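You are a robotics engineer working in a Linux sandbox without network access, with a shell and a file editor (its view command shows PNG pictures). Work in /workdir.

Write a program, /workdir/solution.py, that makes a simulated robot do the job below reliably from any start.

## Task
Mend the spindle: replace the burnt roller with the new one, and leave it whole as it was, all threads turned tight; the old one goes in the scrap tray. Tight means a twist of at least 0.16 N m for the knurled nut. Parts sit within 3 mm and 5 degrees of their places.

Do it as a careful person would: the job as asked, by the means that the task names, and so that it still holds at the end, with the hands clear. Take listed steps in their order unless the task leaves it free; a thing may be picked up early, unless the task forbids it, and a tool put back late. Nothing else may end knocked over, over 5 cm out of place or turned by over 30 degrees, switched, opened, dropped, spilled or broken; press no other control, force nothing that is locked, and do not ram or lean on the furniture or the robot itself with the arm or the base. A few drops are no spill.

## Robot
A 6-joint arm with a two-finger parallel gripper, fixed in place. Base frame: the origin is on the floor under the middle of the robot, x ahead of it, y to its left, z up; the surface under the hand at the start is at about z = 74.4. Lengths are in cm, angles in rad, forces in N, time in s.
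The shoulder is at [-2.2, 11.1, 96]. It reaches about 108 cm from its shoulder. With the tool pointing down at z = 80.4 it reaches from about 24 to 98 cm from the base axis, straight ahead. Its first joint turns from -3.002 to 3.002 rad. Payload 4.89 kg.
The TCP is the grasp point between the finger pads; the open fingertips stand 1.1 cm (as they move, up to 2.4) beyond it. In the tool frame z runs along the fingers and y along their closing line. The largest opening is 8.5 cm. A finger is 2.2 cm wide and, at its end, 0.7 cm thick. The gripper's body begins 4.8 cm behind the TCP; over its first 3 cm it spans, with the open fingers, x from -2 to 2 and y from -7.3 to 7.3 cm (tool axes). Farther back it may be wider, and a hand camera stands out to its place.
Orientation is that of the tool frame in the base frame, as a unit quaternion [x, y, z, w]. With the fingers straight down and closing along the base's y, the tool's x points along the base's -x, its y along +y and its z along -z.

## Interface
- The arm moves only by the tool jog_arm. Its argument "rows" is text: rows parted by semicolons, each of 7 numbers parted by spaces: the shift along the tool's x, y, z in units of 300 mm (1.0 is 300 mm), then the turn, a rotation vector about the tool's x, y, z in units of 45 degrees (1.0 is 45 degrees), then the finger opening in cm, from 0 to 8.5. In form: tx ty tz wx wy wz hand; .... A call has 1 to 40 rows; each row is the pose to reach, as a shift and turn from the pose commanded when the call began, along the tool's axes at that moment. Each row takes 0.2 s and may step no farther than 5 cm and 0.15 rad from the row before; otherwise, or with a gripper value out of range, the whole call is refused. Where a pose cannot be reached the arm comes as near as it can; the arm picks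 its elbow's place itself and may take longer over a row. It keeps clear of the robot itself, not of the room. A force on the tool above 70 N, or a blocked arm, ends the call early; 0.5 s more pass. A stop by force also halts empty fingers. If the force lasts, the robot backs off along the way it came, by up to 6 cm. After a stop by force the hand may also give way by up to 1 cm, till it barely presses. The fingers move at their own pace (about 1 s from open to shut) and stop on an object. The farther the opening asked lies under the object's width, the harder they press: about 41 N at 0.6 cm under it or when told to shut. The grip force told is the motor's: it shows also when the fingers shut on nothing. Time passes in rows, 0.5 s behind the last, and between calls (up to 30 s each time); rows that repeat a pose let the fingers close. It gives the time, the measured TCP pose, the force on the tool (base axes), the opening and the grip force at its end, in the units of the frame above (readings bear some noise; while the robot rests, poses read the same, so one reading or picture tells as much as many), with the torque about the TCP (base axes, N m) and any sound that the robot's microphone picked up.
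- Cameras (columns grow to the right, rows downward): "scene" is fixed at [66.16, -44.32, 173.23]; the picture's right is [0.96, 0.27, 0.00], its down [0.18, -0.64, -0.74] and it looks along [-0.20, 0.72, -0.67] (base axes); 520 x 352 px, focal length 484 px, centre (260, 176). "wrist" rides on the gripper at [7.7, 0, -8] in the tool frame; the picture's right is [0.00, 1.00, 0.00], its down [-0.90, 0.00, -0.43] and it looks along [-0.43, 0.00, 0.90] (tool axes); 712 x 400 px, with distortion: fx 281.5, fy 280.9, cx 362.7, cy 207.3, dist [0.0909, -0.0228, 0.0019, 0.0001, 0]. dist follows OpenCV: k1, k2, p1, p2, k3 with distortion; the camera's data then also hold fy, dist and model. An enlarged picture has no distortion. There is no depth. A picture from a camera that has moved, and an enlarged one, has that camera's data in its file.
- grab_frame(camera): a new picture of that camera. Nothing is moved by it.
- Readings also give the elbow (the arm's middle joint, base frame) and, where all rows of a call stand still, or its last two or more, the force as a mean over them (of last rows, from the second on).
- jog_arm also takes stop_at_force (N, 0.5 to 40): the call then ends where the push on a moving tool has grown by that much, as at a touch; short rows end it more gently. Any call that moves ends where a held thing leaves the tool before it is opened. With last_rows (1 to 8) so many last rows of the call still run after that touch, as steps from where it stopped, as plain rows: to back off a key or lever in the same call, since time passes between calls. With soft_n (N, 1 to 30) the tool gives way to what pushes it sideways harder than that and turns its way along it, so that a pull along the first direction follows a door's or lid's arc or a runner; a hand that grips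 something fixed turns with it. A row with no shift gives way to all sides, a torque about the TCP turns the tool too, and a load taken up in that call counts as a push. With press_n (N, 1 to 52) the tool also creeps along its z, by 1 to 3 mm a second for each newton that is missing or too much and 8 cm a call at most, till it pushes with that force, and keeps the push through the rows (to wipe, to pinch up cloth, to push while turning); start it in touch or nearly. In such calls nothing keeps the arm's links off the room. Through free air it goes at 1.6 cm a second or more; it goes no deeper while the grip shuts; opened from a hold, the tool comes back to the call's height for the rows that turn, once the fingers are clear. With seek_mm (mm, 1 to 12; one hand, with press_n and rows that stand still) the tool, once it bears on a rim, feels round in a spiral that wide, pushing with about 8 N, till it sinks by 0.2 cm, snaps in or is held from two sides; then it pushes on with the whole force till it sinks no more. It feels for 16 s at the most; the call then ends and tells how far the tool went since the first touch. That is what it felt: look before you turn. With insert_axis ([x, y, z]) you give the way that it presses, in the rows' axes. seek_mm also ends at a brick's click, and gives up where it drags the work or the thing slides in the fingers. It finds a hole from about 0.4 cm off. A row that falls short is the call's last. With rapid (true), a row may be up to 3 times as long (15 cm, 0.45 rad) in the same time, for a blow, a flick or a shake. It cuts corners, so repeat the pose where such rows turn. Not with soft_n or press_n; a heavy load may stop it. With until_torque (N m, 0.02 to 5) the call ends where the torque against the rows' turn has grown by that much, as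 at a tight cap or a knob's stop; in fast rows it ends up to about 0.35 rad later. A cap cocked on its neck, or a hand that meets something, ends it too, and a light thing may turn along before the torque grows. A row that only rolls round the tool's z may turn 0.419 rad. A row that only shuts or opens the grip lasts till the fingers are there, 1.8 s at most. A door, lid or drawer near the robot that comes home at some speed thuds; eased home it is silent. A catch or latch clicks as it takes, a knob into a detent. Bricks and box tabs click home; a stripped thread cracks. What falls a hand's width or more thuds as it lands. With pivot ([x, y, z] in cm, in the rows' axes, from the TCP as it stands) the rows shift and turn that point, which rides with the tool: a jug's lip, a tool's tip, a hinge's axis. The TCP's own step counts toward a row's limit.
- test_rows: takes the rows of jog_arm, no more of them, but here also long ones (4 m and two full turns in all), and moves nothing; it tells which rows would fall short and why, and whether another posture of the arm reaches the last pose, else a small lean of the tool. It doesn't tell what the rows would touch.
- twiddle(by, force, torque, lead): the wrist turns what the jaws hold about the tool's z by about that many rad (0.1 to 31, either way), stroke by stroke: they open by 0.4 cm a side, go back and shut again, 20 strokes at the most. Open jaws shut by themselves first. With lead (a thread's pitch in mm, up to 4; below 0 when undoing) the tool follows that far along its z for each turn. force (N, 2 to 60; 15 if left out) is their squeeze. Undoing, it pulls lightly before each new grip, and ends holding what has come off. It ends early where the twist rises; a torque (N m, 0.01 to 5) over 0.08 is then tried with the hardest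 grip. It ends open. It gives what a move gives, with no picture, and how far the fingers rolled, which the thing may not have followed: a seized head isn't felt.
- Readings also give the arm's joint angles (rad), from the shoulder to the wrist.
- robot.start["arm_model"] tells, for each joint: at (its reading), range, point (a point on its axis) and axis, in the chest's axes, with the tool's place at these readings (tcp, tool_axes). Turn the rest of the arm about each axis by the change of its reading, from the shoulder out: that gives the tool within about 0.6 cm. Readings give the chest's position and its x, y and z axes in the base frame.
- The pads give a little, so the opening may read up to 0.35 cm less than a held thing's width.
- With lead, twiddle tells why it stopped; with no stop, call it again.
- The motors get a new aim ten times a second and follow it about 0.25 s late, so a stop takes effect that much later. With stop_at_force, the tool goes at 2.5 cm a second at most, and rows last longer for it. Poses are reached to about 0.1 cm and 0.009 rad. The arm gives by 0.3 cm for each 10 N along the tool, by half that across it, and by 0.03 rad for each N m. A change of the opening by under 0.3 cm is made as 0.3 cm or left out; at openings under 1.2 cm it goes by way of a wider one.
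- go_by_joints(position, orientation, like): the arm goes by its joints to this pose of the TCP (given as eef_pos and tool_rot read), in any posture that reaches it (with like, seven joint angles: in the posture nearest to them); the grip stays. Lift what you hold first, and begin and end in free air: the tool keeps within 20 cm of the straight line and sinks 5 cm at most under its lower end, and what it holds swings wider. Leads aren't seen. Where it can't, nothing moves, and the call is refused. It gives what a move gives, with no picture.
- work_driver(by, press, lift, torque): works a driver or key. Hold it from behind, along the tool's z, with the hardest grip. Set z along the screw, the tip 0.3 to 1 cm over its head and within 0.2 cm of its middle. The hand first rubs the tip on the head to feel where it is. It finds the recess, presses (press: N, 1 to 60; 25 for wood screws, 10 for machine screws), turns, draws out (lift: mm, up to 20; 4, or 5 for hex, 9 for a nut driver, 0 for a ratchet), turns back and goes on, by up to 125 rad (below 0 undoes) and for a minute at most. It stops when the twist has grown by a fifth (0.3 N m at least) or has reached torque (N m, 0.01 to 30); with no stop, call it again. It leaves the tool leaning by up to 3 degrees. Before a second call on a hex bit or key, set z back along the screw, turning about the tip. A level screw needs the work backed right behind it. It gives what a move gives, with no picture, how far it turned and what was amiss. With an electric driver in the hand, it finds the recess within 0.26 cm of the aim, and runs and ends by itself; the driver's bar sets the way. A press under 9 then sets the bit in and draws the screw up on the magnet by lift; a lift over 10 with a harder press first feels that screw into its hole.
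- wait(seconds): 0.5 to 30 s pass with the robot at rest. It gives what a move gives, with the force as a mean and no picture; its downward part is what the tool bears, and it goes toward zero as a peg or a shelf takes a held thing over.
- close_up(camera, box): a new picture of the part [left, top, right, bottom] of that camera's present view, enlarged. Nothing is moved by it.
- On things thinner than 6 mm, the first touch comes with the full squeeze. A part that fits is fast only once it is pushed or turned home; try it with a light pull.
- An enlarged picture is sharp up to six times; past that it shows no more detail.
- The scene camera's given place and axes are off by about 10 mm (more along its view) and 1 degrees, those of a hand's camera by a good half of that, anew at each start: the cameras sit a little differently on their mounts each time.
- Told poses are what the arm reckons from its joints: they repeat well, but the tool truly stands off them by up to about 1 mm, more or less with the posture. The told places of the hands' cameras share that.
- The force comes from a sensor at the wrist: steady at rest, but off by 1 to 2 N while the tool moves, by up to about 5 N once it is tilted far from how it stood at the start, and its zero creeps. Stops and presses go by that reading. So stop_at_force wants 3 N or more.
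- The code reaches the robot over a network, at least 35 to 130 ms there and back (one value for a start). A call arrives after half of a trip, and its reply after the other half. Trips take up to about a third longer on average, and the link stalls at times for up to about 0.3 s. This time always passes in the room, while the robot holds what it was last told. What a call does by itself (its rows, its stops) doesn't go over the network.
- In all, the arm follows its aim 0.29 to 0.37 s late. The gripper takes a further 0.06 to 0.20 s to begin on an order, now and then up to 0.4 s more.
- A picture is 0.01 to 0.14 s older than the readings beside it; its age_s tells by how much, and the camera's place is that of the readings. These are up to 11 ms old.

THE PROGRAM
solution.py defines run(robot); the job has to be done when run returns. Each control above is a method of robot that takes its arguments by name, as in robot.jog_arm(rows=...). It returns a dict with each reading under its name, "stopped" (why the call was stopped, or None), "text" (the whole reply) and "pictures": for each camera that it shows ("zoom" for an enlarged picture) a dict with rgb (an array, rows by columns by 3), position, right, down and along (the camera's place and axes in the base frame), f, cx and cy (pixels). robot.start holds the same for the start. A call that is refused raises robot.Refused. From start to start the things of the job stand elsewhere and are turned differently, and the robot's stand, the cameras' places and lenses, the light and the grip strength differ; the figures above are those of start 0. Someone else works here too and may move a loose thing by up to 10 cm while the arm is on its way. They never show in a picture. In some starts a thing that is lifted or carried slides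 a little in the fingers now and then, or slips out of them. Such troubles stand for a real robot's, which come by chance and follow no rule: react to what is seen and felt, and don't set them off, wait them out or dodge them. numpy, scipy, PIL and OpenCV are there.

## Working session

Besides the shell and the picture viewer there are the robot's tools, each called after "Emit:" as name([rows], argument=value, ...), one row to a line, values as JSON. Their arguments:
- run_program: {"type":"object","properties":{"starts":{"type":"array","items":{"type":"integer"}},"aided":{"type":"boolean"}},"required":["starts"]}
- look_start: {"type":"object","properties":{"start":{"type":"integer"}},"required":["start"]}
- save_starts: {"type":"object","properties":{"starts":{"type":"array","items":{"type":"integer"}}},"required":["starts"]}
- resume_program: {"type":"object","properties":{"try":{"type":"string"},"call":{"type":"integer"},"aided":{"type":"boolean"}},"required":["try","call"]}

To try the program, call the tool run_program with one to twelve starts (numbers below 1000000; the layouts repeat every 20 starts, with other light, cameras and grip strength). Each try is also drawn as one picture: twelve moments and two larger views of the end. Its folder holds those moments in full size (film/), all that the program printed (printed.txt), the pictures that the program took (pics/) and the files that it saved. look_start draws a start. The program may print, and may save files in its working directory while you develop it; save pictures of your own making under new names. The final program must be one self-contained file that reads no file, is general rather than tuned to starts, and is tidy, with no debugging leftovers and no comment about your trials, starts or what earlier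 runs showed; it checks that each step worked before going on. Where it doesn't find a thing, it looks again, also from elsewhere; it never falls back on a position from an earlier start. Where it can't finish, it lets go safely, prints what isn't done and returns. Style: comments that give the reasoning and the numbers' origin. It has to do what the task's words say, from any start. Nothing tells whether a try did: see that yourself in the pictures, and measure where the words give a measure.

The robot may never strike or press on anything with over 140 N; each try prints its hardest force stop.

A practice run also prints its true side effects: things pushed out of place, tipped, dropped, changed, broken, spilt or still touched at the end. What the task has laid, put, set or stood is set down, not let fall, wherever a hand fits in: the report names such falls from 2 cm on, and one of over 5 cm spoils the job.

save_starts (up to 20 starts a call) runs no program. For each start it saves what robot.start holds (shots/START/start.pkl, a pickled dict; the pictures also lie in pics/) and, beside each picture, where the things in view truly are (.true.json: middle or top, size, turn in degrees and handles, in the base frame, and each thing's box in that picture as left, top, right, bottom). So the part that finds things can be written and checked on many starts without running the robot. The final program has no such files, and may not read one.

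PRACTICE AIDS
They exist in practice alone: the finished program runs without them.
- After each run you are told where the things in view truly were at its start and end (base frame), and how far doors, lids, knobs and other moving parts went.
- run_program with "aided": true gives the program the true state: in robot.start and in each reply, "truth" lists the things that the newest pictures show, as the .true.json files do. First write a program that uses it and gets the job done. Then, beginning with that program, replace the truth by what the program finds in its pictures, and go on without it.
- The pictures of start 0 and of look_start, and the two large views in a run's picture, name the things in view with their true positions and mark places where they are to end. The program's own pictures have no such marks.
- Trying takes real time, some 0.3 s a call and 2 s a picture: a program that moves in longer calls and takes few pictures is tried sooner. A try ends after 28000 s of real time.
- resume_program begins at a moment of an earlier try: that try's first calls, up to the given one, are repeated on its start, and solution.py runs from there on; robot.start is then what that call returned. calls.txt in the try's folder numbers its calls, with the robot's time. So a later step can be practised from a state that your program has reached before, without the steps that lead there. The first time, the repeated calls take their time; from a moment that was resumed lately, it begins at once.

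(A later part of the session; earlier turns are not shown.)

```bash
cd /workdir && sed -n 800,1160p solution.py
```

```text
        for pose in way:    # high up, the arm reaches neither as far nor as near as on the bench
            side = beyond_reach(pose[:3], attitude(*pose[3:]))
            while side and side == beyond_reach(pose[:3], attitude(*pose[3:])):
                pose[:2] -= 0.3 * side * unit(pose[:2] - SHOULDER[:2])
        if abs(way[0, 2] - arm.aim[2]) > 0.3:
            arm.move(way[0, :3], step=3)
        arm.follow(spread([arm.pose, *way], 4.8))
        arm.trim()

    def look_from(self, place, height=HOVER):
        """Takes the hand to a lookout, or as near to it as the arm gets."""
        with suppress(OutOfReach):
            self.travel(place, height=height)

    def beside(self, place, behind, left=0.0):
        """A point on the bench, counted from a place, but not too near the robot."""
        place = place + behind * heading(self.yaw) + left * heading(self.yaw + np.pi / 2)
        return at(place * max(NEAREST / apart(place, UP), 1), self.z)

    def feel(self, place, high, low, opening=1.4):
        """The height between high and low at which the fingertips meet something; or None.
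        At the usual opening they pass the shaft with 0.2 to spare and land on any ring."""
        arm, tip = self.arm, fingertip(opening)
        if apart(arm.aim, place) > 0.5 or arm.lean:
            self.travel(place)
        arm.move(at(place, high + tip), step=2)
        arm.open(opening)
        arm.trim()
        for step in (0.3, 0.1):     # the second, slow touch also shows that the first was a real one
            if not arm.move(at(place, low + tip), step=step, guard=TOUCH):
                arm.move(at(place, high + tip), step=2)
                return None
            height = arm.place[2] - tip
            arm.rise(0.4)
        return height

    def survey(self):
        """Finds the spindle to about 1 cm, and the leaflet behind it."""
        def wide_views():
            yield View(self.robot.start['pictures']['scene'])
            for bearing in np.arctan2(self.arm.aim[1], self.arm.aim[0]) + np.array([0, -0.7, 0.7, -1.4]):
                self.travel(55 * heading(bearing), bearing, height=SURVEY + 5)
                yield self.camera.frame()
                yield View(self.robot.grab_frame(camera='scene')['pictures']['scene'])

        for wide in wide_views():
            found = find_spindle(wide, self.z)
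            if found:
                self.travel(*found, height=SURVEY)
                view = self.camera.frame()
                found = find_spindle(view, self.z, around=found[0])
            if found:
                self.axis, self.yaw = found
                self.board, self.camera.grey = find_board(view, *found), view.grey
                return
        raise Unfinished("the spindle can't be found")

    def measure(self):
        """Gauges the bench and the spindle's size by touch, then locates it and the leaflet exactly."""
        bench = self.feel(self.bare_spot(), self.z + 3.5, self.z - 3.5)
        top = bench and self.feel(self.axis, bench + 17, bench + 12)
        if top is None:
            raise Unfinished("the bench or the nut isn't where it was seen")
        self.z = bench
        self.rescale((top - bench - 0.15) / (PARTS[0].foot + PARTS[0].height))  # the nut may be 0 to 0.3 loose
        self.axis = at(self.calibrate_on(self.parts[0], at(self.axis, top)), self.z)
        self.arm.open(WIDEST)
        self.look_from(self.beside(self.axis, 4), SURVEY)
        self.board = find_board(self.camera.frame(), self.axis, self.yaw) or self.board

    def calibrate_on(self, nut, top):
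        """Calibrates the camera on the nut's bore, and returns the middle of that. Views from far, near
        and both sides tell the mount's turn; only those with the hand turned round tell its shift."""
        arm = self.arm
        arm.open(2 * nut.radius + 2.5)
        sightings, turned, scatter = [], False, np.inf
        for behind, left, up, turn in ((0, 0, 12, 0), (0, 6, 6, 0), (0, -6, 6, 0), (5, 0, 6, 0), (0, 0, 4, 0),
                                       (0, 0, 4, 2.1), (0, 0, 4, -2.1), (0, 0, 1.2, 0)):
            place = top + behind * heading(self.yaw) + left * heading(self.yaw + np.pi / 2) + up * UP
            arm.spin((arm.joints[0] + turn if turn else self.yaw) - arm.yaw)
            arm.move(place, step=3, rest=1)
            for reach in (1.8, 4.0):    # once the hand is turned round, a shift of 2 shows as nearly 4
                view = self.camera.close_up(top, nut.radius + reach)
                bore = measure_bore(view, nut, top, reach)
                if bore:
                    sightings.append((view.picture, bore[1]))
                    turned = turned or turn != 0
                    top, scatter = self.camera.calibrate(sightings, top)
                    break
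        if len(sightings) < 6 or not turned or scatter > 0.12:
            raise Unfinished("the nut's bore can't be made out")
        return top

    def rescale(self, scale):
        self.scale, self.parts = scale, [part.scaled(scale) for part in PARTS]

    def board_points(self):
        middle, yaw = self.board
        up_the_board = BOARD_TOP * (UP + np.tan(BOARD_LEAN) * heading(yaw))
        ridge = np.r_[np.linspace(0 * UP, up_the_board, 20), np.linspace(up_the_board, BOARD_DEPTH * heading(yaw), 20)]
        along = np.linspace(-0.5, 0.5, 30)[:, None, None] * BOARD_WIDTH * heading(yaw + np.pi / 2)
        return (at(middle, self.z) + ridge + along).reshape(-1, 3)

    def obstacles(self, but, at_spindle=False):
        """Points on everything that the hand has to keep clear of. At the spindle, its holds see to the stack."""
        if self.axis is None:
            return np.zeros((0, 3))
        points = [rectangle(self.axis + top * UP, self.yaw, depth, width, 16)
                  for depth, width, top in np.multiply((PLATE, LUGS, HOUSING), self.scale)]
        if not at_spindle:
            points += [self.axis + z * UP + circle(6) * SHAFT_RADIUS for z in np.arange(5, 15) * self.scale]
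        for part in self.parts:
            top = self.loose.get(part.name, self.axis + (part.foot + part.height) * UP)
            if not (but and but.name == part.name) and (part.name in self.loose or not at_spindle):
                points += [top - start * UP + circle(16) * radius for radius, start, _ in part.drums]
        if self.tray:
            points.append(rectangle(*self.tray, 20))
        if self.board:
            points.append(self.board_points())
        return np.concatenate(points)

    def screened(self, view, point):
        """Whether what shows at that point is really on the spindle, or drawn on the leaflet."""
        sight = view.slide(point, self.z + np.arange(0, BOARD_TOP, 0.25)[:, None])
        heights = sight[:, 2] - self.z
        if ((apart(sight, self.axis) < 1.5) & (heights < 16)).any():
            return True
        if not self.board:
            return False
        behind, along, _ = Rotation.from_euler('z', -self.board[1]).apply(sight - self.board[0]).T
        return ((behind > heights * np.tan(BOARD_LEAN)) & (abs(along) < BOARD_WIDTH / 2 + 2)).any()

    def take_stock(self, view):
        """Notes where the loose parts that stand upright are in a picture, and returns those."""
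        matches = [(score, part.name, top) for part in self.parts if part.name in self.loose
                   for score, top in spot_upright(view, part, at(self.arm.place, self.z + part.height), 28)
                   if not self.screened(view, top)]
        seen = {}
        for _, name, top in sorted(matches, key=lambda match: -match[0]):
            if name not in seen and all(apart(top, other) > 1.5 for other in seen.values()):
                seen[name] = view.slide(top, top[2] + self.floor_at(top) - self.z)
        self.loose.update(seen)
        return seen

    def in_tray(self, place):
        return bool(self.tray) and within(place, *self.tray)

    def floor_at(self, place):
        if within(place, self.axis, self.yaw, *np.multiply(PLATE[:2], self.scale)):
            return self.z + PLATE[2] * self.scale
        return self.z + TRAY_FLOOR * self.in_tray(place)

    def look_round(self, first, height):
        """Takes the hand from lookout to lookout, beginning over the place first."""
        if first is not None:
            self.look_from(first, height)
            yield
        for behind, left in ((-14, 0), (4, 0), (-3, 22), (-22, 22), (-32, 0), (-22, -22), (-3, -22),
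                             (-25, -50), (0, -50), (22, -32), (22, 32), (0, 50), (-25, 50)):
            self.look_from(self.beside(self.axis, behind, left), max(height, LOOK))
            yield

    def find(self, part, closely=False):
        """The middle of a loose part's top face, and its axis. A part that seems to stand upright
        is taken to do so, unless closely is set."""
        inspected, best = [], (0.0, None, None)
        lookouts = self.look_round(self.loose.setdefault(part.name, self.beside(self.axis, -8)), HOVER)
        for count, _ in enumerate(lookouts):
            self.arm.open(WIDEST)
            view = self.camera.frame()
            others = self.take_stock(view)
            places = [others.pop(part.name)] if part.name in others else []
            if places and not closely:
                return places[0], UP
            places += spot_fallen(view, part, at(self.arm.place, self.z), lambda place: self.screened(view, place)
                                  or apart(place, UP) < 26 or beyond_reach(place, attitude(0)) > 0
                                  or any(apart(place, other) < 1.5 for other in others.values()))
            # Grey metal on the grey bench may show few of its edges: the longer the search, the fewer will do.
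            enough = 0.18 - 0.006 * count
            for place in places[:4]:
                if best[0] < enough and all(apart(place, other) > 1.5 for other in [*inspected, *others.values()]):
                    best = max(best, self.inspect(part, place), key=lambda fit: fit[0])
                    inspected.append(place)
            if best[0] >= enough:
                self.loose[part.name] = best[1]
                return best[1:]
        raise Unfinished(f"the {part.name} can't be found")

    def inspect(self, part, place):
        """Looks at a place from above and from both sides. Returns the part's likeness and pose there."""
        views = []
        for behind, left in ((4, 0), (-1, 10), (-1, -10)):
            self.look_from(self.beside(place, behind, left))
            views.append(self.camera.close_up(place, part.widest + 3.5))
        likeness, top, axis = fit_pose(views, part, place, self.z)
        if not -0.4 < top[2] - part.drop(axis) - self.z < self.floor_at(top) - self.z + 0.5:
            likeness /= 3       # sunk in the bench, or with nothing known to bear it
        if axis[2] < 0 and not part.base:   # a plain ring is the same either way up
            top, axis = top - part.height * axis, -axis
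        return likeness, top, np.sign(axis[2]) * UP if abs(axis[2]) > np.cos(0.14) else axis

    def find_tray(self):
        """Locates the tray from right above it, where it shows whole."""
        for _ in self.look_round(self.tray and self.tray[0], SURVEY):
            aim = self.arm.place
            for _ in range(3):
                tray = find_tray(self.camera.frame(), at(self.arm.place, self.z))
                if not tray:
                    break
                self.tray = tray
                if apart(tray[0], aim) < 4:
                    return tray[0]
                aim = tray[0]
                self.look_from(aim, SURVEY)
        raise Unfinished("the scrap tray can't be found")

    def bare_spot(self):
        """A place on the bench with room for the open jaws round it (5.5), near the spindle but not under
        the hand when that works there (16). The longer the search, the tighter and farther it may be."""
        for count, _ in enumerate(self.look_round(self.beside(self.axis, -17), HOVER)):
            grid, room = bare_bench(self.camera.frame(), at(self.arm.place, self.z))
            distance = apart(grid, self.axis)
            # It has to stay within reach even if someone moves it by 10.
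            in_front = ((grid - self.axis) @ heading(self.yaw) < 0) & (apart(grid, UP) > NEAREST + 10)
            usable = in_front & (room > 5.5 - 0.1 * count) & (distance > 16) & (distance < 32 + 2 * count)
            if usable.any():
                merit = np.minimum(room, 7.5) - 0.25 * distance - 0.05 * apart(grid, self.arm.place)
                return grid[usable][merit[usable].argmax()]
        raise Unfinished('there is no free place on the bench')


# ---------------------------------------------------------------------------- the job

class Hold:
    """A way to grip a part whose top faces along axis: across it, or by its two faces.
    A shift sets the pads off its middle, away from something that it lies against."""

    def __init__(self, part, axis, yaw, lean, shift=0.0):
        self.part, self.yaw, self.lean, self.shift = part, yaw, lean, shift
        self.upright = upright = axis[2] == 1
        # As they shut, the jaws square its axis up: along their closing line, or across it.
        in_hand = attitude(yaw, lean).inv().apply(axis)
        by_faces = abs(in_hand[1]) > np.sqrt(0.5)
        self.axis = unit(in_hand * ((0, 1, 0) if by_faces else (1, 0, 1)))
        self.skew = np.linalg.norm(self.axis - in_hand)
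        radius, start, end = part.drums[0] if upright else max(part.drums)
        middle = (start + end) / 2
        self.width = end - start if by_faces else 2 * radius
        self.gap = self.width + 1.5
        # The pads go as far past the drum's middle as leaves 0.3 under their lowest corner. In a leaning
        # hand that middle lies toward this corner, which lets them go deeper.
        free = (middle if upright else part.drop(axis) - middle * axis[2]) - 0.3
        aside = 0.7 * np.sin(lean) + shift
        depth = min((free - (PAD_HALF - abs(aside)) * abs(np.sin(lean))) / np.cos(lean), 1.0)
        self.hang = np.array([-aside, 0, fingertip(self.width) - depth]) + middle * in_hand     # TCP to top face
        # Leaning the hand turns the part toward upright; it settles by itself from what tilt is left.
        # The camera reaches the bench at a lean of about -0.9 and the gripper's body at 1.2, or a
        # little later with a wide disc on edge under the fingers.
        tilt = np.arctan2(axis @ heading(yaw), axis[2])
        if tilt > (2.5 if part.base else 1.2):
            tilt -= 2 * np.pi if part.base else np.pi
        self.end_lean = lean if upright or by_faces else np.clip(lean - tilt, -0.75, 1.25 if part.has_disc else 1.1)
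        end_axis = UP if upright else attitude(yaw, self.end_lean).apply(self.axis)
        self.drop = part.drop(end_axis)
        end_tilt = np.arccos(np.clip(end_axis[2] if part.base else abs(end_axis[2]), -1, 1))
        self.tilt_left = end_tilt * (end_tilt > (1.25 if part.has_disc else 0.8))   # 0.1 short of where it topples
        self.fit_for_shaft = upright and lean == part.lean and not shift

    def place(self, top):
        """The TCP's place for taking the part up."""
        return top - attitude(self.yaw, self.lean).apply(self.hang)

    def carrying(self, place, z, yaw):
        """The TCP's place that brings the part's lowest point to the height z over place."""
        return at(place, z + self.drop) - attitude(yaw, self.end_lean).apply(self.hang)

    def lowest(self, place, turn, points, bench):
        """The lowest TCP height over place at which the part clears the points, and also the tray
        or any other part, as those may have been moved."""
        hang = turn.apply(self.hang)
        below = points[apart(points, place + hang) < self.part.widest + 2.5, 2].max(initial=bench + TRAY_RIM)
        return below + CLEARANCE + self.part.drop(turn.apply(self.axis)) - hang[2]

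    def cost(self, failed):
        """What speaks against it: a second grip that it makes needful, an awkward hand, like holds that failed."""
        alike = sum(abs(self.yaw - other.yaw) + abs(self.lean - other.lean) + abs(self.shift - other.shift) < 0.4
                    for other in failed)
        awkward = abs(self.lean) + abs(self.shift) + 4 * self.skew
        return 2 * (not self.fit_for_shaft) + 1.5 * self.tilt_left + awkward + 5 * alike


def yaws_at(place):
    """Yaws all round, as far as the wrist turns there."""
    return np.arctan2(place[1], place[0]) + np.arange(-2.6, 2.3, 0.13)


def holds_for(part, top, axis):
    """The holds worth a thought: the open jaws still pass a part that is 20 degrees askew."""
    styles = [(0.0, 0.0), (0.0, 0.7), (0.0, -0.7), (0.22, 0.0), (0.44, 0.0)]    # lean, shift
    if axis[2] < 1:
        styles += [(-0.44, 0.0), (-0.75, 0.0)]
    holds = [Hold(part, axis, yaw, *style) for yaw in yaws_at(top) for style in styles]
    return [hold for hold in holds if hold.skew < np.radians(20)]


class Job(Bench):
    """The repair itself."""

    def __init__(self, robot):
        super().__init__(robot)
        self.hold = None    # the latest grip
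        self.shaft_top = None
        self.to_do = ['take the burnt roller off and lay it in the scrap tray', 'fit the new roller',
                      'put the other rings back', 'put the nut back and tighten it', 'take a last look at the tray']

    def mend(self):
        self.survey()
        self.measure()
        self.find(self.parts[-1])   # nothing is taken apart unless the spare and the tray are there
        self.find_tray()
        self.take_off(self.parts[0])
        self.gauge_shaft()
        nut, *rings, burnt, new = self.parts
        for part in (*rings, burnt):
            self.take_off(part)
        self.to_do.pop(0)
        for group in ([new], rings[::-1], [nut]):
            for part in group:
                self.put_on(part)
            self.to_do.pop(0)
        self.check_scrap(burnt)
        self.to_do.pop(0)

    def gauge_shaft(self):
        """With the nut off, the pulley's top gives the exact scale, and the shaft's end can be felt."""
        top = self.on_shaft(self.parts[1])
        self.shaft_top = top and self.feel(self.axis, top + 3, top + 0.5, opening=0.0)
        if self.shaft_top is None:
            raise Unfinished("the pulley or the shaft's end can't be felt")
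        self.rescale((top - self.z) / (PARTS[1].foot + PARTS[1].height))

    def on_shaft(self, part):
        """The height of the part's top face if it is uppermost on the shaft, or None."""
        return self.feel(self.axis, self.z + 14.4 * self.scale + 2, self.z + part.foot + part.height - 0.4)

    # -- holding

    def choose(self, part, options):
        """The best of (cost, place, yaw, lean, opening) that the arm reaches: its index, and its room.
        Room up to 0.6 outweighs any cost; more is merely nice."""
        at_spindle = apart(options[0][1], self.axis) < 2
        points = self.obstacles(part, at_spindle)
        rooms = np.array([room_for_hand(points, self.z, place, attitude(yaw, lean), opening)
                          for _, place, yaw, lean, opening in options])
        handiest = self.yaw if at_spindle else self.arm.yaw     # the axis was measured with the hand at self.yaw
        costs = [cost + 0.2 * abs(yaw - handiest) for cost, _, yaw, _, _ in options]
        for index in np.argsort(costs - 10 * np.minimum(rooms, 0.6) - np.minimum(rooms, 1.5)):
            _, place, yaw, lean, _ = options[index]
            if rooms[index] < -1.0:
                break
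            if beyond_reach(place + 6 * UP, attitude(yaw, lean)) < 1 and self.arm.reaches(place, yaw, lean):
```

```bash
cd /workdir && sed -n 1160,1480p solution.py
```

```text
            if beyond_reach(place + 6 * UP, attitude(yaw, lean)) < 1 and self.arm.reaches(place, yaw, lean):
                return index, rooms[index]
        raise Unfinished(f'there is no room for the hand at the {part.name}')

    def approach(self, holds, top, failed=()):
        """Takes the hand to over a part, turned for the best of these holds, and returns that."""
        index, room = self.choose(holds[0].part, [(hold.cost(failed), hold.place(top), hold.yaw, hold.lean, hold.gap)
                                                  for hold in holds])
        hold = holds[index]
        hold.gap -= np.clip(0.6 - 2 * room, 0, 0.9)     # in a tight spot the jaws open less
        self.travel(hold.place(top), hold.yaw, hold.lean)
        self.arm.open(hold.gap)
        return hold

    def sight(self, part, top, reach):
        bore = measure_bore(self.camera.close_up(top, part.widest + reach), part, top, reach)
        return bore[0] if bore else None

    def grip(self, hold, top):
        """Lowers the open hand round a part and grips it. Tells whether it is held."""
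        arm, place, self.hold = self.arm, hold.place(top), hold
        blocked = arm.move(place + hold.part.height * UP, step=0.5, guard=TOUCH + 2)
        if not blocked:
            arm.trim()
            arm.move(place, step=0.4, guard=TOUCH + 2)
        if arm.place[2] < place[2] + 0.4 and arm.close_on(hold.width):
            hold.hang = arm.turn.inv().apply(top - arm.place) * (1, 0, 1)   # the jaws centre it between them
            return True
        arm.open(hold.gap)
        return False

    def pick(self, part, fallen):
        """Takes a loose part up. It may be moved meanwhile, so it is looked at again from close by."""
        arm, failed = self.arm, []
        for attempt in range(TRIES):
            top, axis = self.find(part, closely=fallen or attempt > 0)
            hold = self.approach(holds_for(part, top, axis), top, failed)
            arm.move(hold.place(top) + 5 * UP, step=2, rest=1)  # still higher than the tray's rim or any part
            if hold.fit_for_shaft:
                seen = self.sight(part, top, 1.5)
                if seen is None and attempt < 2:
                    continue
                top = top if seen is None else seen
            if not self.grip(hold, top):
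                failed.append(hold)
                continue
            if hold.fit_for_shaft:      # the jaws may have nudged it
                seen = self.sight(part, top, 0.8)
                hold.fit_for_shaft = seen is not None and apart(seen, top) < 0.3
                hold.hang = arm.turn.inv().apply((top if seen is None else seen) - arm.place)
            return
        raise Unfinished(f"the {part.name} can't be picked up")

    def carrying(self, place, z):
        return self.hold.carrying(place, z, self.arm.yaw)

    def held_top(self):
        return self.arm.place + self.arm.turn.apply(self.hold.hang)

    def foot_height(self):
        return self.held_top()[2] - self.hold.drop

    def carry_over(self, place, z):
        """Carries the held part to over place, with the hand turned to have room when it stands at z."""
        hold, yaws = self.hold, yaws_at(place)
        index, _ = self.choose(hold.part, [(0, hold.carrying(place, z, yaw), yaw, hold.end_lean, hold.gap)
                                           for yaw in yaws])
        self.travel(hold.carrying(place, z, yaws[index]), yaws[index], hold.end_lean, hold=hold)

    def check_hold(self):
        """Looks whether an upright part has slid down in the fingers, and allows for that.
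        Tells whether it still sits well enough to go on."""
        arm, part, top = self.arm, self.hold.part, self.held_top()
        view = self.camera.close_up(top, part.widest + 1.0)
        for guess in (0.0, 0.5, 1.0):
            bore = measure_bore(view, part, top - guess * UP, 0.5)
            if bore:
                sight = view.slide(bore[0], top[2] - np.arange(0, 1.6, 0.01)[:, None])
                slid = sight[apart(sight, top).argmin()]
                now = slid if slid[2] < top[2] - 0.15 else sight[0]     # less may as well be a sideways shift
                self.hold.hang = arm.turn.inv().apply(now - arm.place)
                return bool(apart(now, top) < 0.15)
        return False

    def set_down(self, place, floor):
        """Lowers the held part until it stands, and lets go. Tells whether it did."""
        arm, hold = self.arm, self.hold
        landed = (arm.move(self.carrying(place, floor + 1.2), step=0.4, guard=TOUCH)
                  or arm.move(self.carrying(place, floor - 0.8), step=0.15, guard=TOUCH))
        if hold.lean != hold.end_lean:      # it may pivot in the fingers, or they may land first
            landed = self.foot_height() < floor + 2
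        elif landed and self.foot_height() > floor + 0.9:   # either it has slid, or something is in the way
            self.check_hold()
            landed = self.foot_height() < floor + 0.9
        if landed:
            arm.open(hold.width + 1.5)
            self.loose[hold.part.name] = at(place, floor + hold.part.height)
        return bool(landed)

    def put_aside(self, spot=None):
        """Stands the held part on the bench, or in the tray if it is the burnt roller, held upright.
        A spot that was looked out beforehand saves carrying it up to a lookout."""
        hold = self.hold
        for attempt in range(TRIES):
            if hold.part.name == BURNT and hold.upright:
                place = self.find_tray() if attempt else self.tray[0]
            else:
                place = self.bare_spot() if attempt or spot is None else spot
            self.carry_over(place, self.floor_at(place))
            if self.set_down(place, self.floor_at(place)):
                return
        raise Unfinished(f"the {hold.part.name} can't be set down")

    def after_drop(self, part):
        """Lets a fallen part come to rest. The search for it will begin under the hand."""
        self.loose[part.name] = at(self.arm.place, self.z + part.height)
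        self.robot.wait(seconds=2)
        self.arm.open(self.hold.gap)

    # -- taking apart

    def take_off(self, part):
        for _ in range(TRIES):
            try:
                spot = self.bare_spot()
                if part.name == BURNT:
                    self.find_tray()
                top = self.on_shaft(part)
                if top is None:
                    self.pick(part, fallen=True)
                elif not self.lift_off(part, top):
                    continue
                self.put_aside(spot)
                if self.hold.upright:
                    return
            except Dropped:
                self.after_drop(part)
        raise Unfinished(f"the {part.name} doesn't come off")

    def lift_off(self, part, top):
        """Draws the uppermost part off the shaft. Tells whether it is in the hand."""
        arm, top = self.arm, at(self.axis, top)
        hold = self.approach([Hold(part, UP, yaw, part.lean) for yaw in yaws_at(top)], top)
        arm.move(hold.place(top) + part.height * UP, step=1.5)
        if not self.grip(hold, top):
            return False
        if part.name == NUT:
            self.unscrew()
        # A ring that binds is let go and gripped anew, not forced.
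        if arm.move(self.carrying(self.axis, self.z + 12.6 * self.scale + 2.5), step=0.5, guard=20):
            arm.open(hold.gap)
            return False
        self.loose[part.name] = at(self.axis, self.z)
        return True

    def regrip_nut(self, wrist):
        """Lets the nut go, winds the wrist to that angle and grips again."""
        arm = self.arm
        arm.open(self.hold.width + 1.0)
        arm.spin(arm.joints[-1] - wrist)
        if not arm.close_on(self.hold.width):
            raise Dropped()

    def nut_is_free(self):
        """A light pull tells whether the thread holds the nut. If it does, the hand goes back."""
        start = self.arm.aim
        if self.arm.rise(0.6, step=0.12, guard=TOUCH):
            self.arm.move(start)
            return False
        return True

    def unscrew(self):
        for _ in range(18):     # 18 strokes of 0.9 turns undo 2 cm, more than the nut is high
            self.regrip_nut(WRIST_REACH)
            self.arm.spin(2 * WRIST_REACH, PITCH)
            if self.nut_is_free():
                return
        self.arm.open(self.hold.width + 1.0)
        raise Unfinished("the nut doesn't come undone")

    # -- putting together

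    def put_on(self, part):
        """Fits a part, and feels that it sits at its height: the job allows 0.3."""
        top = None
        for attempt in range(TRIES + 2):
            fitted = False
            try:
                spot = self.bare_spot() if attempt else None
                if top is None:
                    self.pick(part, fallen=attempt > 0)
                    fitted = self.hold.fit_for_shaft and self.fit()
                    if not fitted:
                        self.put_aside(spot)    # where it can be gripped better
                        continue
                elif self.lift_off(part, top):      # it has stuck on the way down
                    self.put_aside(spot)
            except Dropped:
                self.after_drop(part)
            # A ring that slipped out may have found its seat by itself; the nut also has to be tight.
            top = self.on_shaft(part)
            if top is not None and top < self.z + part.foot + part.height + 0.2 and (fitted or part.name != NUT):
                del self.loose[part.name]
                return
        raise Unfinished(f"the {part.name} doesn't go on")

    def fit(self):
        """Puts the held part on the shaft and lets go; or tells that it failed, with the part lifted clear."""
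        arm, part = self.arm, self.hold.part
        self.carry_over(self.axis, self.z + part.foot)
        arm.move(self.carrying(self.axis, self.shaft_top + 1.8), step=1, rest=1)
        arm.trim()
        if not self.check_hold():
            return False
        if not self.lower_over_shaft(self.thread_takes if part.name == NUT else self.is_seated):
            arm.move(self.carrying(self.axis, self.shaft_top + CLEARANCE), step=0.5, guard=20)
            return False
        if part.name == NUT:
            self.screw_home()
        arm.open(self.hold.width + 1.5)
        return True

    def lower_over_shaft(self, is_on):
        """Lowers the part as far as it goes, until is_on says so. The bores have under 0.1 of play:
        where it catches, it is lifted off and tried a little to the side, since dragging would tilt it."""
        arm, seat = self.arm, self.z + self.hold.part.foot
        offsets = np.r_[[0 * UP], 0.08 * circle(6), 0.16 * circle(9), 0.26 * circle(12)]
        middle, lowest, push, count = self.axis, self.shaft_top, TOUCH, 0
        while count < len(offsets):
            place = middle + offsets[count]
            arm.move(self.carrying(place, min(self.foot_height() + 0.3, self.shaft_top + 1.3)), step=0.3)
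            if arm.move(self.carrying(place, seat - 0.5), step=0.2, guard=push) and is_on():
                return True
            count += 1
            if self.foot_height() < lowest - 0.5:
                # The shaft guides it now: go on from where it really is, and allow for rubbing.
                middle, lowest, push, count = self.held_top(), self.foot_height(), 2 * TOUCH, 0
        return False

    def is_seated(self):
        """Whether a ring has come down to its seat. Having slid, it may hang 1 lower than reckoned."""
        return self.foot_height() < self.z + self.hold.part.foot + 1.2

    def thread_takes(self):
        """Turns the nut under a light push, and tells whether the thread then holds it."""
        arm = self.arm
        arm.rise(-0.1)      # about 3 N
        arm.spin(arm.joints[-1] - WRIST_REACH, PITCH, until_torque=0.12)
        if self.nut_is_free():
            arm.spin(arm.joints[-1] + WRIST_REACH)
            return False
        return True

    def screw_home(self):
        """Runs the nut down its thread and tightens it."""
        for _ in range(18):
            self.regrip_nut(-WRIST_REACH)
            # Slowly over the last turns, as a stop comes 0.3 s late.
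            rate = 0.4 if self.foot_height() > self.z + self.hold.part.foot + 0.35 else 0.15
            if self.arm.spin(-2 * WRIST_REACH, PITCH, rate, until_torque=0.12) and self.tighten():
                return
        self.arm.open(self.hold.width + 1.0)
        raise Unfinished("the nut doesn't get tight")

    def steady_twist(self):
        readings = []
        for _ in range(4):
            self.arm.spin(0.0)
            readings.append(self.arm.twist)
        return np.mean(readings)

    def tighten(self):
        """Turns the nut on in small steps until the twist is TIGHT. Tells whether it got there."""
        arm = self.arm
        arm.open(self.hold.width + 1.0)
        arm.spin(arm.joints[-1] + 1.0)
        zero = self.steady_twist()
        self.regrip_nut(-1.0)
        for _ in range(40):
            arm.spin(-0.03)
            if arm.twist - zero > TIGHT and self.steady_twist() - zero > TIGHT:
                return True
        return False

    # -- finishing

    def check_scrap(self, burnt):
        for _ in range(TRIES):
            self.find_tray()
            if self.in_tray(self.find(burnt)[0]):
                return
            try:
                spot = self.bare_spot()
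                self.pick(burnt, fallen=True)
                self.put_aside(spot)
            except Dropped:
                self.after_drop(burnt)
        raise Unfinished("the burnt roller doesn't stay in the tray")

    def withdraw(self):
        """Leaves the hand empty and high over the bench."""
        arm = self.arm
        with suppress(Dropped):
            if arm.holding:
                arm.move(at(arm.aim, self.z), step=0.4, guard=TOUCH)
                arm.open(self.hold.width + 1.5)
        arm.move(at(arm.aim, max(arm.aim[2], self.z + SURVEY)), step=3)


def run(robot):
    job = Job(robot)
    try:
        job.mend()
        print('The spindle is mended, its nut is tight, and the burnt roller is in the scrap tray.')
    except (Unfinished, robot.Refused, ValueError, cv2.error) as trouble:   # the last two: a fit that broke down
        print(f'Stopped: {trouble}. Not done: {"; ".join(job.to_do)}.')
    with suppress(Unfinished, robot.Refused):
        job.withdraw()
```

Emit:
run_program(starts=[13265,14286,15307,16328,17349,18370,19391,20412,21433,22454,23475,24496])

```text
start 13265: the program ran to its end; ended at 862 s after 506 calls; force stops 0; side effects: none; picture: runs/035_start13265/film.png
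truly, at the start (base frame, cm): new roller middle [53.4, 44.5, 76.3], turned -124.0 degrees; guide flange middle [59.6, 31.9, 83.5], turned -49.0 degrees; brass spacer middle [59.6, 31.9, 85.1], turned -49.0 degrees; toothed pulley middle [59.6, 31.9, 86.7], turned -49.0 degrees; knurled nut middle [59.6, 31.9, 88.5], turned -158.0 degrees; burnt roller middle [59.6, 31.9, 81.3], turned -49.0 degrees; scrap tray top [73.6, 14.0, 75.2], turned -65.0 degrees
truly, at the end (base frame, cm): new roller middle [59.6, 32.0, 81.3], turned 111.0 degrees; guide flange middle [59.6, 32.0, 83.5], turned -70.0 degrees; brass spacer middle [59.6, 32.0, 85.1], turned -48.0 degrees; toothed pulley middle [59.6, 32.0, 86.7], turned -48.0 degrees; knurled nut middle [59.6, 31.9, 88.4], turned 85.0 degrees; burnt roller middle [73.7, 14.1, 76.6], turned -66.0 degrees; scrap tray top [73.6, 14.0, 75.2], turned -65.0 degrees; scrap tray middle [73.6, 14.0, 76.4], turned -65.0 degrees; leaflet middle [76.0, 47.7, 88.1], turned -48.0 degrees
The spindle is mended, its nut is tight, and the burnt roller is in the scrap tray.

start 14286: the program ran to its end; ended at 762 s after 453 calls; force stops 0; side effects: none; picture: runs/035_start14286/film.png
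truly, at the start (base frame, cm): new roller middle [41.8, 52.6, 75.9], turned -45.0 degrees; guide flange middle [56.9, 53.8, 83.0], turned -35.0 degrees; brass spacer middle [56.9, 53.8, 84.6], turned -35.0 degrees; toothed pulley middle [56.9, 53.8, 86.2], turned -35.0 degrees; knurled nut middle [56.9, 53.8, 87.9], turned -35.0 degrees; burnt roller middle [56.9, 53.8, 80.9], turned -35.0 degrees; scrap tray top [71.0, 35.6, 74.9], turned -2.0 degrees; scrap tray middle [71.0, 35.6, 75.9], turned -2.0 degrees
truly, at the end (base frame, cm): new roller middle [56.8, 53.8, 80.9], turned -47.0 degrees; guide flange middle [56.8, 53.7, 83.0], turned -35.0 degrees; brass spacer middle [56.9, 53.8, 84.6], turned -43.0 degrees; toothed pulley middle [56.9, 53.8, 86.2], turned -35.0 degrees; knurled nut middle [56.9, 53.8, 87.9], turned 157.0 degrees; burnt roller middle [70.9, 35.6, 76.2], turned -7.0 degrees; scrap tray top [71.0, 35.6, 74.9], turned -2.0 degrees; scrap tray middle [71.0, 35.6, 75.9], turned -2.0 degrees
The spindle is mended, its nut is tight, and the burnt roller is in the scrap tray.

start 15307: the program ran to its end; ended at 809 s after 470 calls; force stops 0; side effects: none; picture: runs/035_start15307/film.png
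truly, at the start (base frame, cm): new roller middle [43.2, 44.2, 74.5], turned -116.0 degrees; guide flange middle [47.3, 54.9, 81.3], turned -41.0 degrees; brass spacer middle [47.3, 54.9, 82.8], turned -41.0 degrees; toothed pulley middle [47.3, 54.9, 84.3], turned -41.0 degrees; knurled nut middle [47.3, 54.9, 85.9], turned -41.0 degrees; burnt roller middle [47.3, 54.9, 79.2], turned -41.0 degrees; scrap tray top [57.1, 37.6, 73.6], turned -24.0 degrees
truly, at the end (base frame, cm): new roller middle [47.3, 54.9, 79.2], turned -83.0 degrees; guide flange middle [47.4, 54.9, 81.3], turned -41.0 degrees; brass spacer middle [47.3, 54.9, 82.8], turned -41.0 degrees; toothed pulley middle [47.3, 54.9, 84.3], turned -41.0 degrees; knurled nut middle [47.3, 54.9, 86.0], turned -116.0 degrees; burnt roller middle [57.1, 37.6, 74.9], turned -27.0 degrees; scrap tray top [57.1, 37.6, 73.6], turned -24.0 degrees; scrap tray middle [57.1, 37.6, 74.8], turned -24.0 degrees; leaflet middle [72.1, 69.2, 86.5], turned -25.0 degrees
The spindle is mended, its nut is tight, and the burnt roller is in the scrap tray.

start 16328: the program ran to its end; ended at 741 s after 421 calls; force stops 0; side effects: none; picture: runs/035_start16328/film.png
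truly, at the start (base frame, cm): new roller middle [60.6, 16.6, 74.8], turned 67.0 degrees; guide flange middle [65.8, 22.7, 81.5], turned -58.0 degrees; brass spacer middle [65.8, 22.7, 83.0], turned -58.0 degrees; toothed pulley middle [65.8, 22.7, 84.5], turned -58.0 degrees; knurled nut middle [65.8, 22.7, 86.2], turned 139.0 degrees; burnt roller middle [65.8, 22.7, 79.5], turned -58.0 degrees; scrap tray top [76.4, 3.8, 73.9], turned -36.0 degrees; scrap tray middle [76.4, 3.8, 75.1], turned -36.0 degrees
truly, at the end (base frame, cm): new roller middle [65.7, 22.6, 79.5], turned -126.0 degrees; guide flange middle [65.8, 22.7, 81.5], turned -51.0 degrees; brass spacer middle [65.8, 22.7, 83.0], turned -50.0 degrees; toothed pulley middle [65.8, 22.6, 84.5], turned -58.0 degrees; knurled nut middle [65.8, 22.7, 86.2], turned -78.0 degrees; burnt roller middle [76.3, 3.7, 75.2], turned -37.0 degrees; scrap tray top [76.4, 3.8, 73.9], turned -36.0 degrees; scrap tray middle [76.4, 3.8, 75.1], turned -36.0 degrees
The spindle is mended, its nut is tight, and the burnt roller is in the scrap tray.

start 17349: the program ran to its end; ended at 1006 s after 579 calls; force stops 0; side effects: none; picture: runs/035_start17349/film.png
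truly, at the start (base frame, cm): new roller middle [39.7, 40.9, 76.1], turned 93.0 degrees; guide flange middle [55.3, 37.2, 82.8], turned -48.0 degrees; brass spacer middle [55.3, 37.2, 84.3], turned -48.0 degrees; toothed pulley middle [55.3, 37.2, 85.8], turned -48.0 degrees; knurled nut middle [55.3, 37.2, 87.4], turned -48.0 degrees; burnt roller middle [55.3, 37.2, 80.8], turned -48.0 degrees; scrap tray top [62.0, 18.5, 75.2], turned -47.0 degrees; scrap tray middle [62.0, 18.5, 76.4], turned -47.0 degrees
truly, at the end (base frame, cm): new roller middle [55.3, 37.2, 80.8], turned 87.0 degrees; guide flange middle [55.3, 37.2, 82.8], turned -56.0 degrees; brass spacer middle [55.3, 37.2, 84.3], turned -49.0 degrees; toothed pulley middle [55.3, 37.2, 85.8], turned -49.0 degrees; knurled nut middle [55.3, 37.2, 87.4], turned -159.0 degrees; burnt roller middle [62.1, 18.5, 76.5], turned -51.0 degrees; scrap tray top [62.0, 18.5, 75.2], turned -46.0 degrees; scrap tray middle [62.0, 18.5, 76.4], turned -46.0 degrees; leaflet middle [82.9, 47.6, 88.1], turned -57.0 degrees
The spindle is mended, its nut is tight, and the burnt roller is in the scrap tray.

start 18370: the program ran to its end; ended at 718 s after 422 calls; force stops 0; side effects: none; picture: runs/035_start18370/film.png
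truly, at the start (base frame, cm): new roller middle [50.1, 61.7, 75.0], turned 74.0 degrees; guide flange middle [62.7, 40.2, 81.8], turned -55.0 degrees; brass spacer middle [62.7, 40.2, 83.3], turned -55.0 degrees; toothed pulley middle [62.7, 40.2, 84.8], turned -55.0 degrees; knurled nut middle [62.7, 40.2, 86.4], turned -55.0 degrees; burnt roller middle [62.7, 40.2, 79.7], turned -55.0 degrees; scrap tray top [60.0, 21.1, 74.1], turned -56.0 degrees
truly, at the end (base frame, cm): new roller middle [62.6, 40.1, 79.7], turned 79.0 degrees; guide flange middle [62.7, 40.1, 81.8], turned -55.0 degrees; brass spacer middle [62.7, 40.2, 83.3], turned -55.0 degrees; toothed pulley middle [62.7, 40.2, 84.8], turned -55.0 degrees; knurled nut middle [62.7, 40.2, 86.4], turned 129.0 degrees; burnt roller middle [59.9, 21.2, 75.4], turned -54.0 degrees; scrap tray top [60.0, 21.1, 74.1], turned -56.0 degrees; scrap tray middle [60.0, 21.1, 75.3], turned -56.0 degrees; leaflet middle [85.2, 42.3, 87.0], turned -62.0 degrees
The spindle is mended, its nut is tight, and the burnt roller is in the scrap tray.

start 19391: the program ran to its end; ended at 726 s after 445 calls; force stops 0; side effects: none; picture: runs/035_start19391/film.png
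truly, at the start (base frame, cm): new roller middle [43.3, 51.3, 76.0], turned -92.0 degrees; guide flange middle [55.8, 52.8, 82.6], turned -35.0 degrees; brass spacer middle [55.8, 52.8, 84.1], turned -35.0 degrees; toothed pulley middle [55.8, 52.8, 85.6], turned -35.0 degrees; knurled nut middle [55.8, 52.8, 87.2], turned -35.0 degrees; burnt roller middle [55.8, 52.8, 80.6], turned -35.0 degrees; scrap tray top [78.9, 40.1, 75.0], turned -23.0 degrees
truly, at the end (base frame, cm): new roller middle [55.7, 52.7, 80.6], turned -49.0 degrees; guide flange middle [55.7, 52.8, 82.6], turned -35.0 degrees; brass spacer middle [55.8, 52.8, 84.1], turned -35.0 degrees; toothed pulley middle [55.8, 52.8, 85.6], turned -43.0 degrees; knurled nut middle [55.8, 52.8, 87.2], turned 47.0 degrees; burnt roller middle [78.8, 40.1, 76.3], turned -7.0 degrees; scrap tray top [79.0, 40.1, 75.0], turned -23.0 degrees; scrap tray middle [79.0, 40.1, 76.2], turned -23.0 degrees
The spindle is mended, its nut is tight, and the burnt roller is in the scrap tray.

start 20412: the program ran to its end; ended at 756 s after 440 calls; force stops 0; side effects: none; picture: runs/035_start20412/film.png
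truly, at the start (base frame, cm): new roller middle [61.3, 46.8, 76.4], turned -163.0 degrees; guide flange middle [63.3, 34.8, 83.4], turned -52.0 degrees; brass spacer middle [63.3, 34.8, 85.0], turned -52.0 degrees; toothed pulley middle [63.3, 34.8, 86.6], turned -52.0 degrees; knurled nut middle [63.3, 34.8, 88.4], turned 158.0 degrees; burnt roller middle [63.3, 34.8, 81.3], turned -52.0 degrees; scrap tray top [73.4, 12.4, 75.3], turned -58.0 degrees; scrap tray middle [73.4, 12.4, 76.5], turned -58.0 degrees
truly, at the end (base frame, cm): new roller middle [63.3, 34.8, 81.3], turned 166.0 degrees; guide flange middle [63.3, 34.8, 83.4], turned -52.0 degrees; brass spacer middle [63.3, 34.8, 85.0], turned -52.0 degrees; toothed pulley middle [63.4, 34.8, 86.6], turned -54.0 degrees; knurled nut middle [63.3, 34.8, 88.3], turned -45.0 degrees; burnt roller middle [73.3, 12.5, 76.7], turned -56.0 degrees; scrap tray top [73.4, 12.4, 75.3], turned -58.0 degrees; scrap tray middle [73.4, 12.4, 76.5], turned -58.0 degrees
The spindle is mended, its nut is tight, and the burnt roller is in the scrap tray.

start 21433: the program ran to its end; ended at 884 s after 513 calls; force stops 0; side effects: none; picture: runs/035_start21433/film.png
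truly, at the start (base frame, cm): new roller middle [21.0, 49.5, 75.6], turned -108.0 degrees; guide flange middle [34.7, 55.2, 82.8], turned -33.0 degrees; brass spacer middle [34.7, 55.2, 84.4], turned -33.0 degrees; toothed pulley middle [34.7, 55.2, 86.0], turned -33.0 degrees; knurled nut middle [34.7, 55.2, 87.7], turned 57.0 degrees; burnt roller middle [34.7, 55.2, 80.6], turned -33.0 degrees; scrap tray top [39.8, 40.0, 74.6], turned -68.0 degrees; scrap tray middle [39.8, 40.0, 75.6], turned -68.0 degrees
truly, at the end (base frame, cm): new roller middle [34.7, 55.2, 80.6], turned -151.0 degrees; guide flange middle [34.7, 55.2, 82.8], turned -32.0 degrees; toothed pulley middle [34.7, 55.2, 86.0], turned -38.0 degrees; knurled nut middle [34.7, 55.2, 87.7], turned -106.0 degrees; burnt roller middle [39.7, 39.9, 76.0], turned -61.0 degrees; scrap tray top [39.8, 40.0, 74.6], turned -68.0 degrees; scrap tray middle [39.8, 40.0, 75.6], turned -68.0 degrees
The spindle is mended, its nut is tight, and the burnt roller is in the scrap tray.

start 22454: the program ran to its end; ended at 775 s after 436 calls; force stops 0; side effects: none; picture: runs/035_start22454/film.png
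truly, at the start (base frame, cm): new roller middle [42.1, 52.9, 75.4], turned 56.0 degrees; guide flange middle [55.4, 36.8, 82.1], turned -46.0 degrees; brass spacer middle [55.4, 36.8, 83.6], turned -46.0 degrees; toothed pulley middle [55.4, 36.8, 85.0], turned -46.0 degrees; knurled nut middle [55.4, 36.8, 86.7], turned -46.0 degrees; burnt roller middle [55.4, 36.8, 80.0], turned -46.0 degrees; scrap tray top [62.0, 20.2, 74.5], turned -22.0 degrees
truly, at the end (base frame, cm): new roller middle [55.5, 36.7, 80.0], turned 38.0 degrees; guide flange middle [55.4, 36.8, 82.1], turned -54.0 degrees; toothed pulley middle [55.5, 36.8, 85.0], turned -46.0 degrees; knurled nut middle [55.4, 36.8, 86.7], turned -164.0 degrees; burnt roller middle [61.9, 20.2, 75.8], turned -32.0 degrees; scrap tray top [62.0, 20.2, 74.5], turned -22.0 degrees; scrap tray middle [62.0, 20.2, 75.7], turned -22.0 degrees; leaflet middle [64.4, 54.6, 87.4], turned -45.0 degrees
The spindle is mended, its nut is tight, and the burnt roller is in the scrap tray.

start 23475: the program ran to its end; ended at 756 s after 436 calls; force stops 0; side effects: none; picture: runs/035_start23475/film.png
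truly, at the start (base frame, cm): new roller middle [50.5, 39.9, 75.5], turned -53.0 degrees; guide flange middle [58.5, 31.2, 82.5], turned -51.0 degrees; brass spacer middle [58.5, 31.2, 84.1], turned -51.0 degrees; toothed pulley middle [58.5, 31.2, 85.6], turned -51.0 degrees; knurled nut middle [58.5, 31.2, 87.3], turned -51.0 degrees; burnt roller middle [58.5, 31.2, 80.4], turned -51.0 degrees; scrap tray top [67.6, 11.7, 74.5], turned -48.0 degrees
truly, at the end (base frame, cm): new roller middle [58.5, 31.2, 80.4], turned -19.0 degrees; guide flange middle [58.5, 31.2, 82.5], turned -50.0 degrees; brass spacer middle [58.6, 31.2, 84.1], turned -50.0 degrees; toothed pulley middle [58.5, 31.2, 85.6], turned -50.0 degrees; knurled nut middle [58.5, 31.2, 87.3], turned 178.0 degrees; burnt roller middle [67.5, 11.7, 75.8], turned -46.0 degrees; scrap tray top [67.6, 11.7, 74.5], turned -48.0 degrees; scrap tray middle [67.6, 11.7, 75.6], turned -48.0 degrees; leaflet middle [83.5, 45.0, 87.4], turned -35.0 degrees
The spindle is mended, its nut is tight, and the burnt roller is in the scrap tray.

start 24496: the program ran to its end; ended at 786 s after 450 calls; force stops 0; side effects: none; picture: runs/035_start24496/film.png
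truly, at the start (base frame, cm): new roller middle [55.3, 19.3, 76.1], turned 20.0 degrees; guide flange middle [62.6, 28.8, 82.8], turned -59.0 degrees; brass spacer middle [62.6, 28.8, 84.4], turned -59.0 degrees; toothed pulley middle [62.6, 28.8, 85.9], turned -59.0 degrees; knurled nut middle [62.6, 28.8, 87.6], turned 87.0 degrees; burnt roller middle [62.6, 28.8, 80.8], turned -59.0 degrees; scrap tray top [69.5, 3.4, 75.1], turned -59.0 degrees
truly, at the end (base frame, cm): new roller middle [62.6, 28.8, 80.8], turned 48.0 degrees; guide flange middle [62.6, 28.9, 82.8], turned -54.0 degrees; brass spacer middle [62.6, 28.9, 84.4], turned -58.0 degrees; toothed pulley middle [62.6, 28.9, 85.9], turned -58.0 degrees; knurled nut middle [62.6, 28.8, 87.5], turned -61.0 degrees; burnt roller middle [69.6, 3.4, 76.4], turned -58.0 degrees; scrap tray top [69.5, 3.4, 75.1], turned -59.0 degrees; scrap tray middle [69.5, 3.4, 76.3], turned -59.0 degrees; leaflet middle [91.5, 34.1, 88.0], turned -49.0 degrees
The spindle is mended, its nut is tight, and the burnt roller is in the scrap tray.
```

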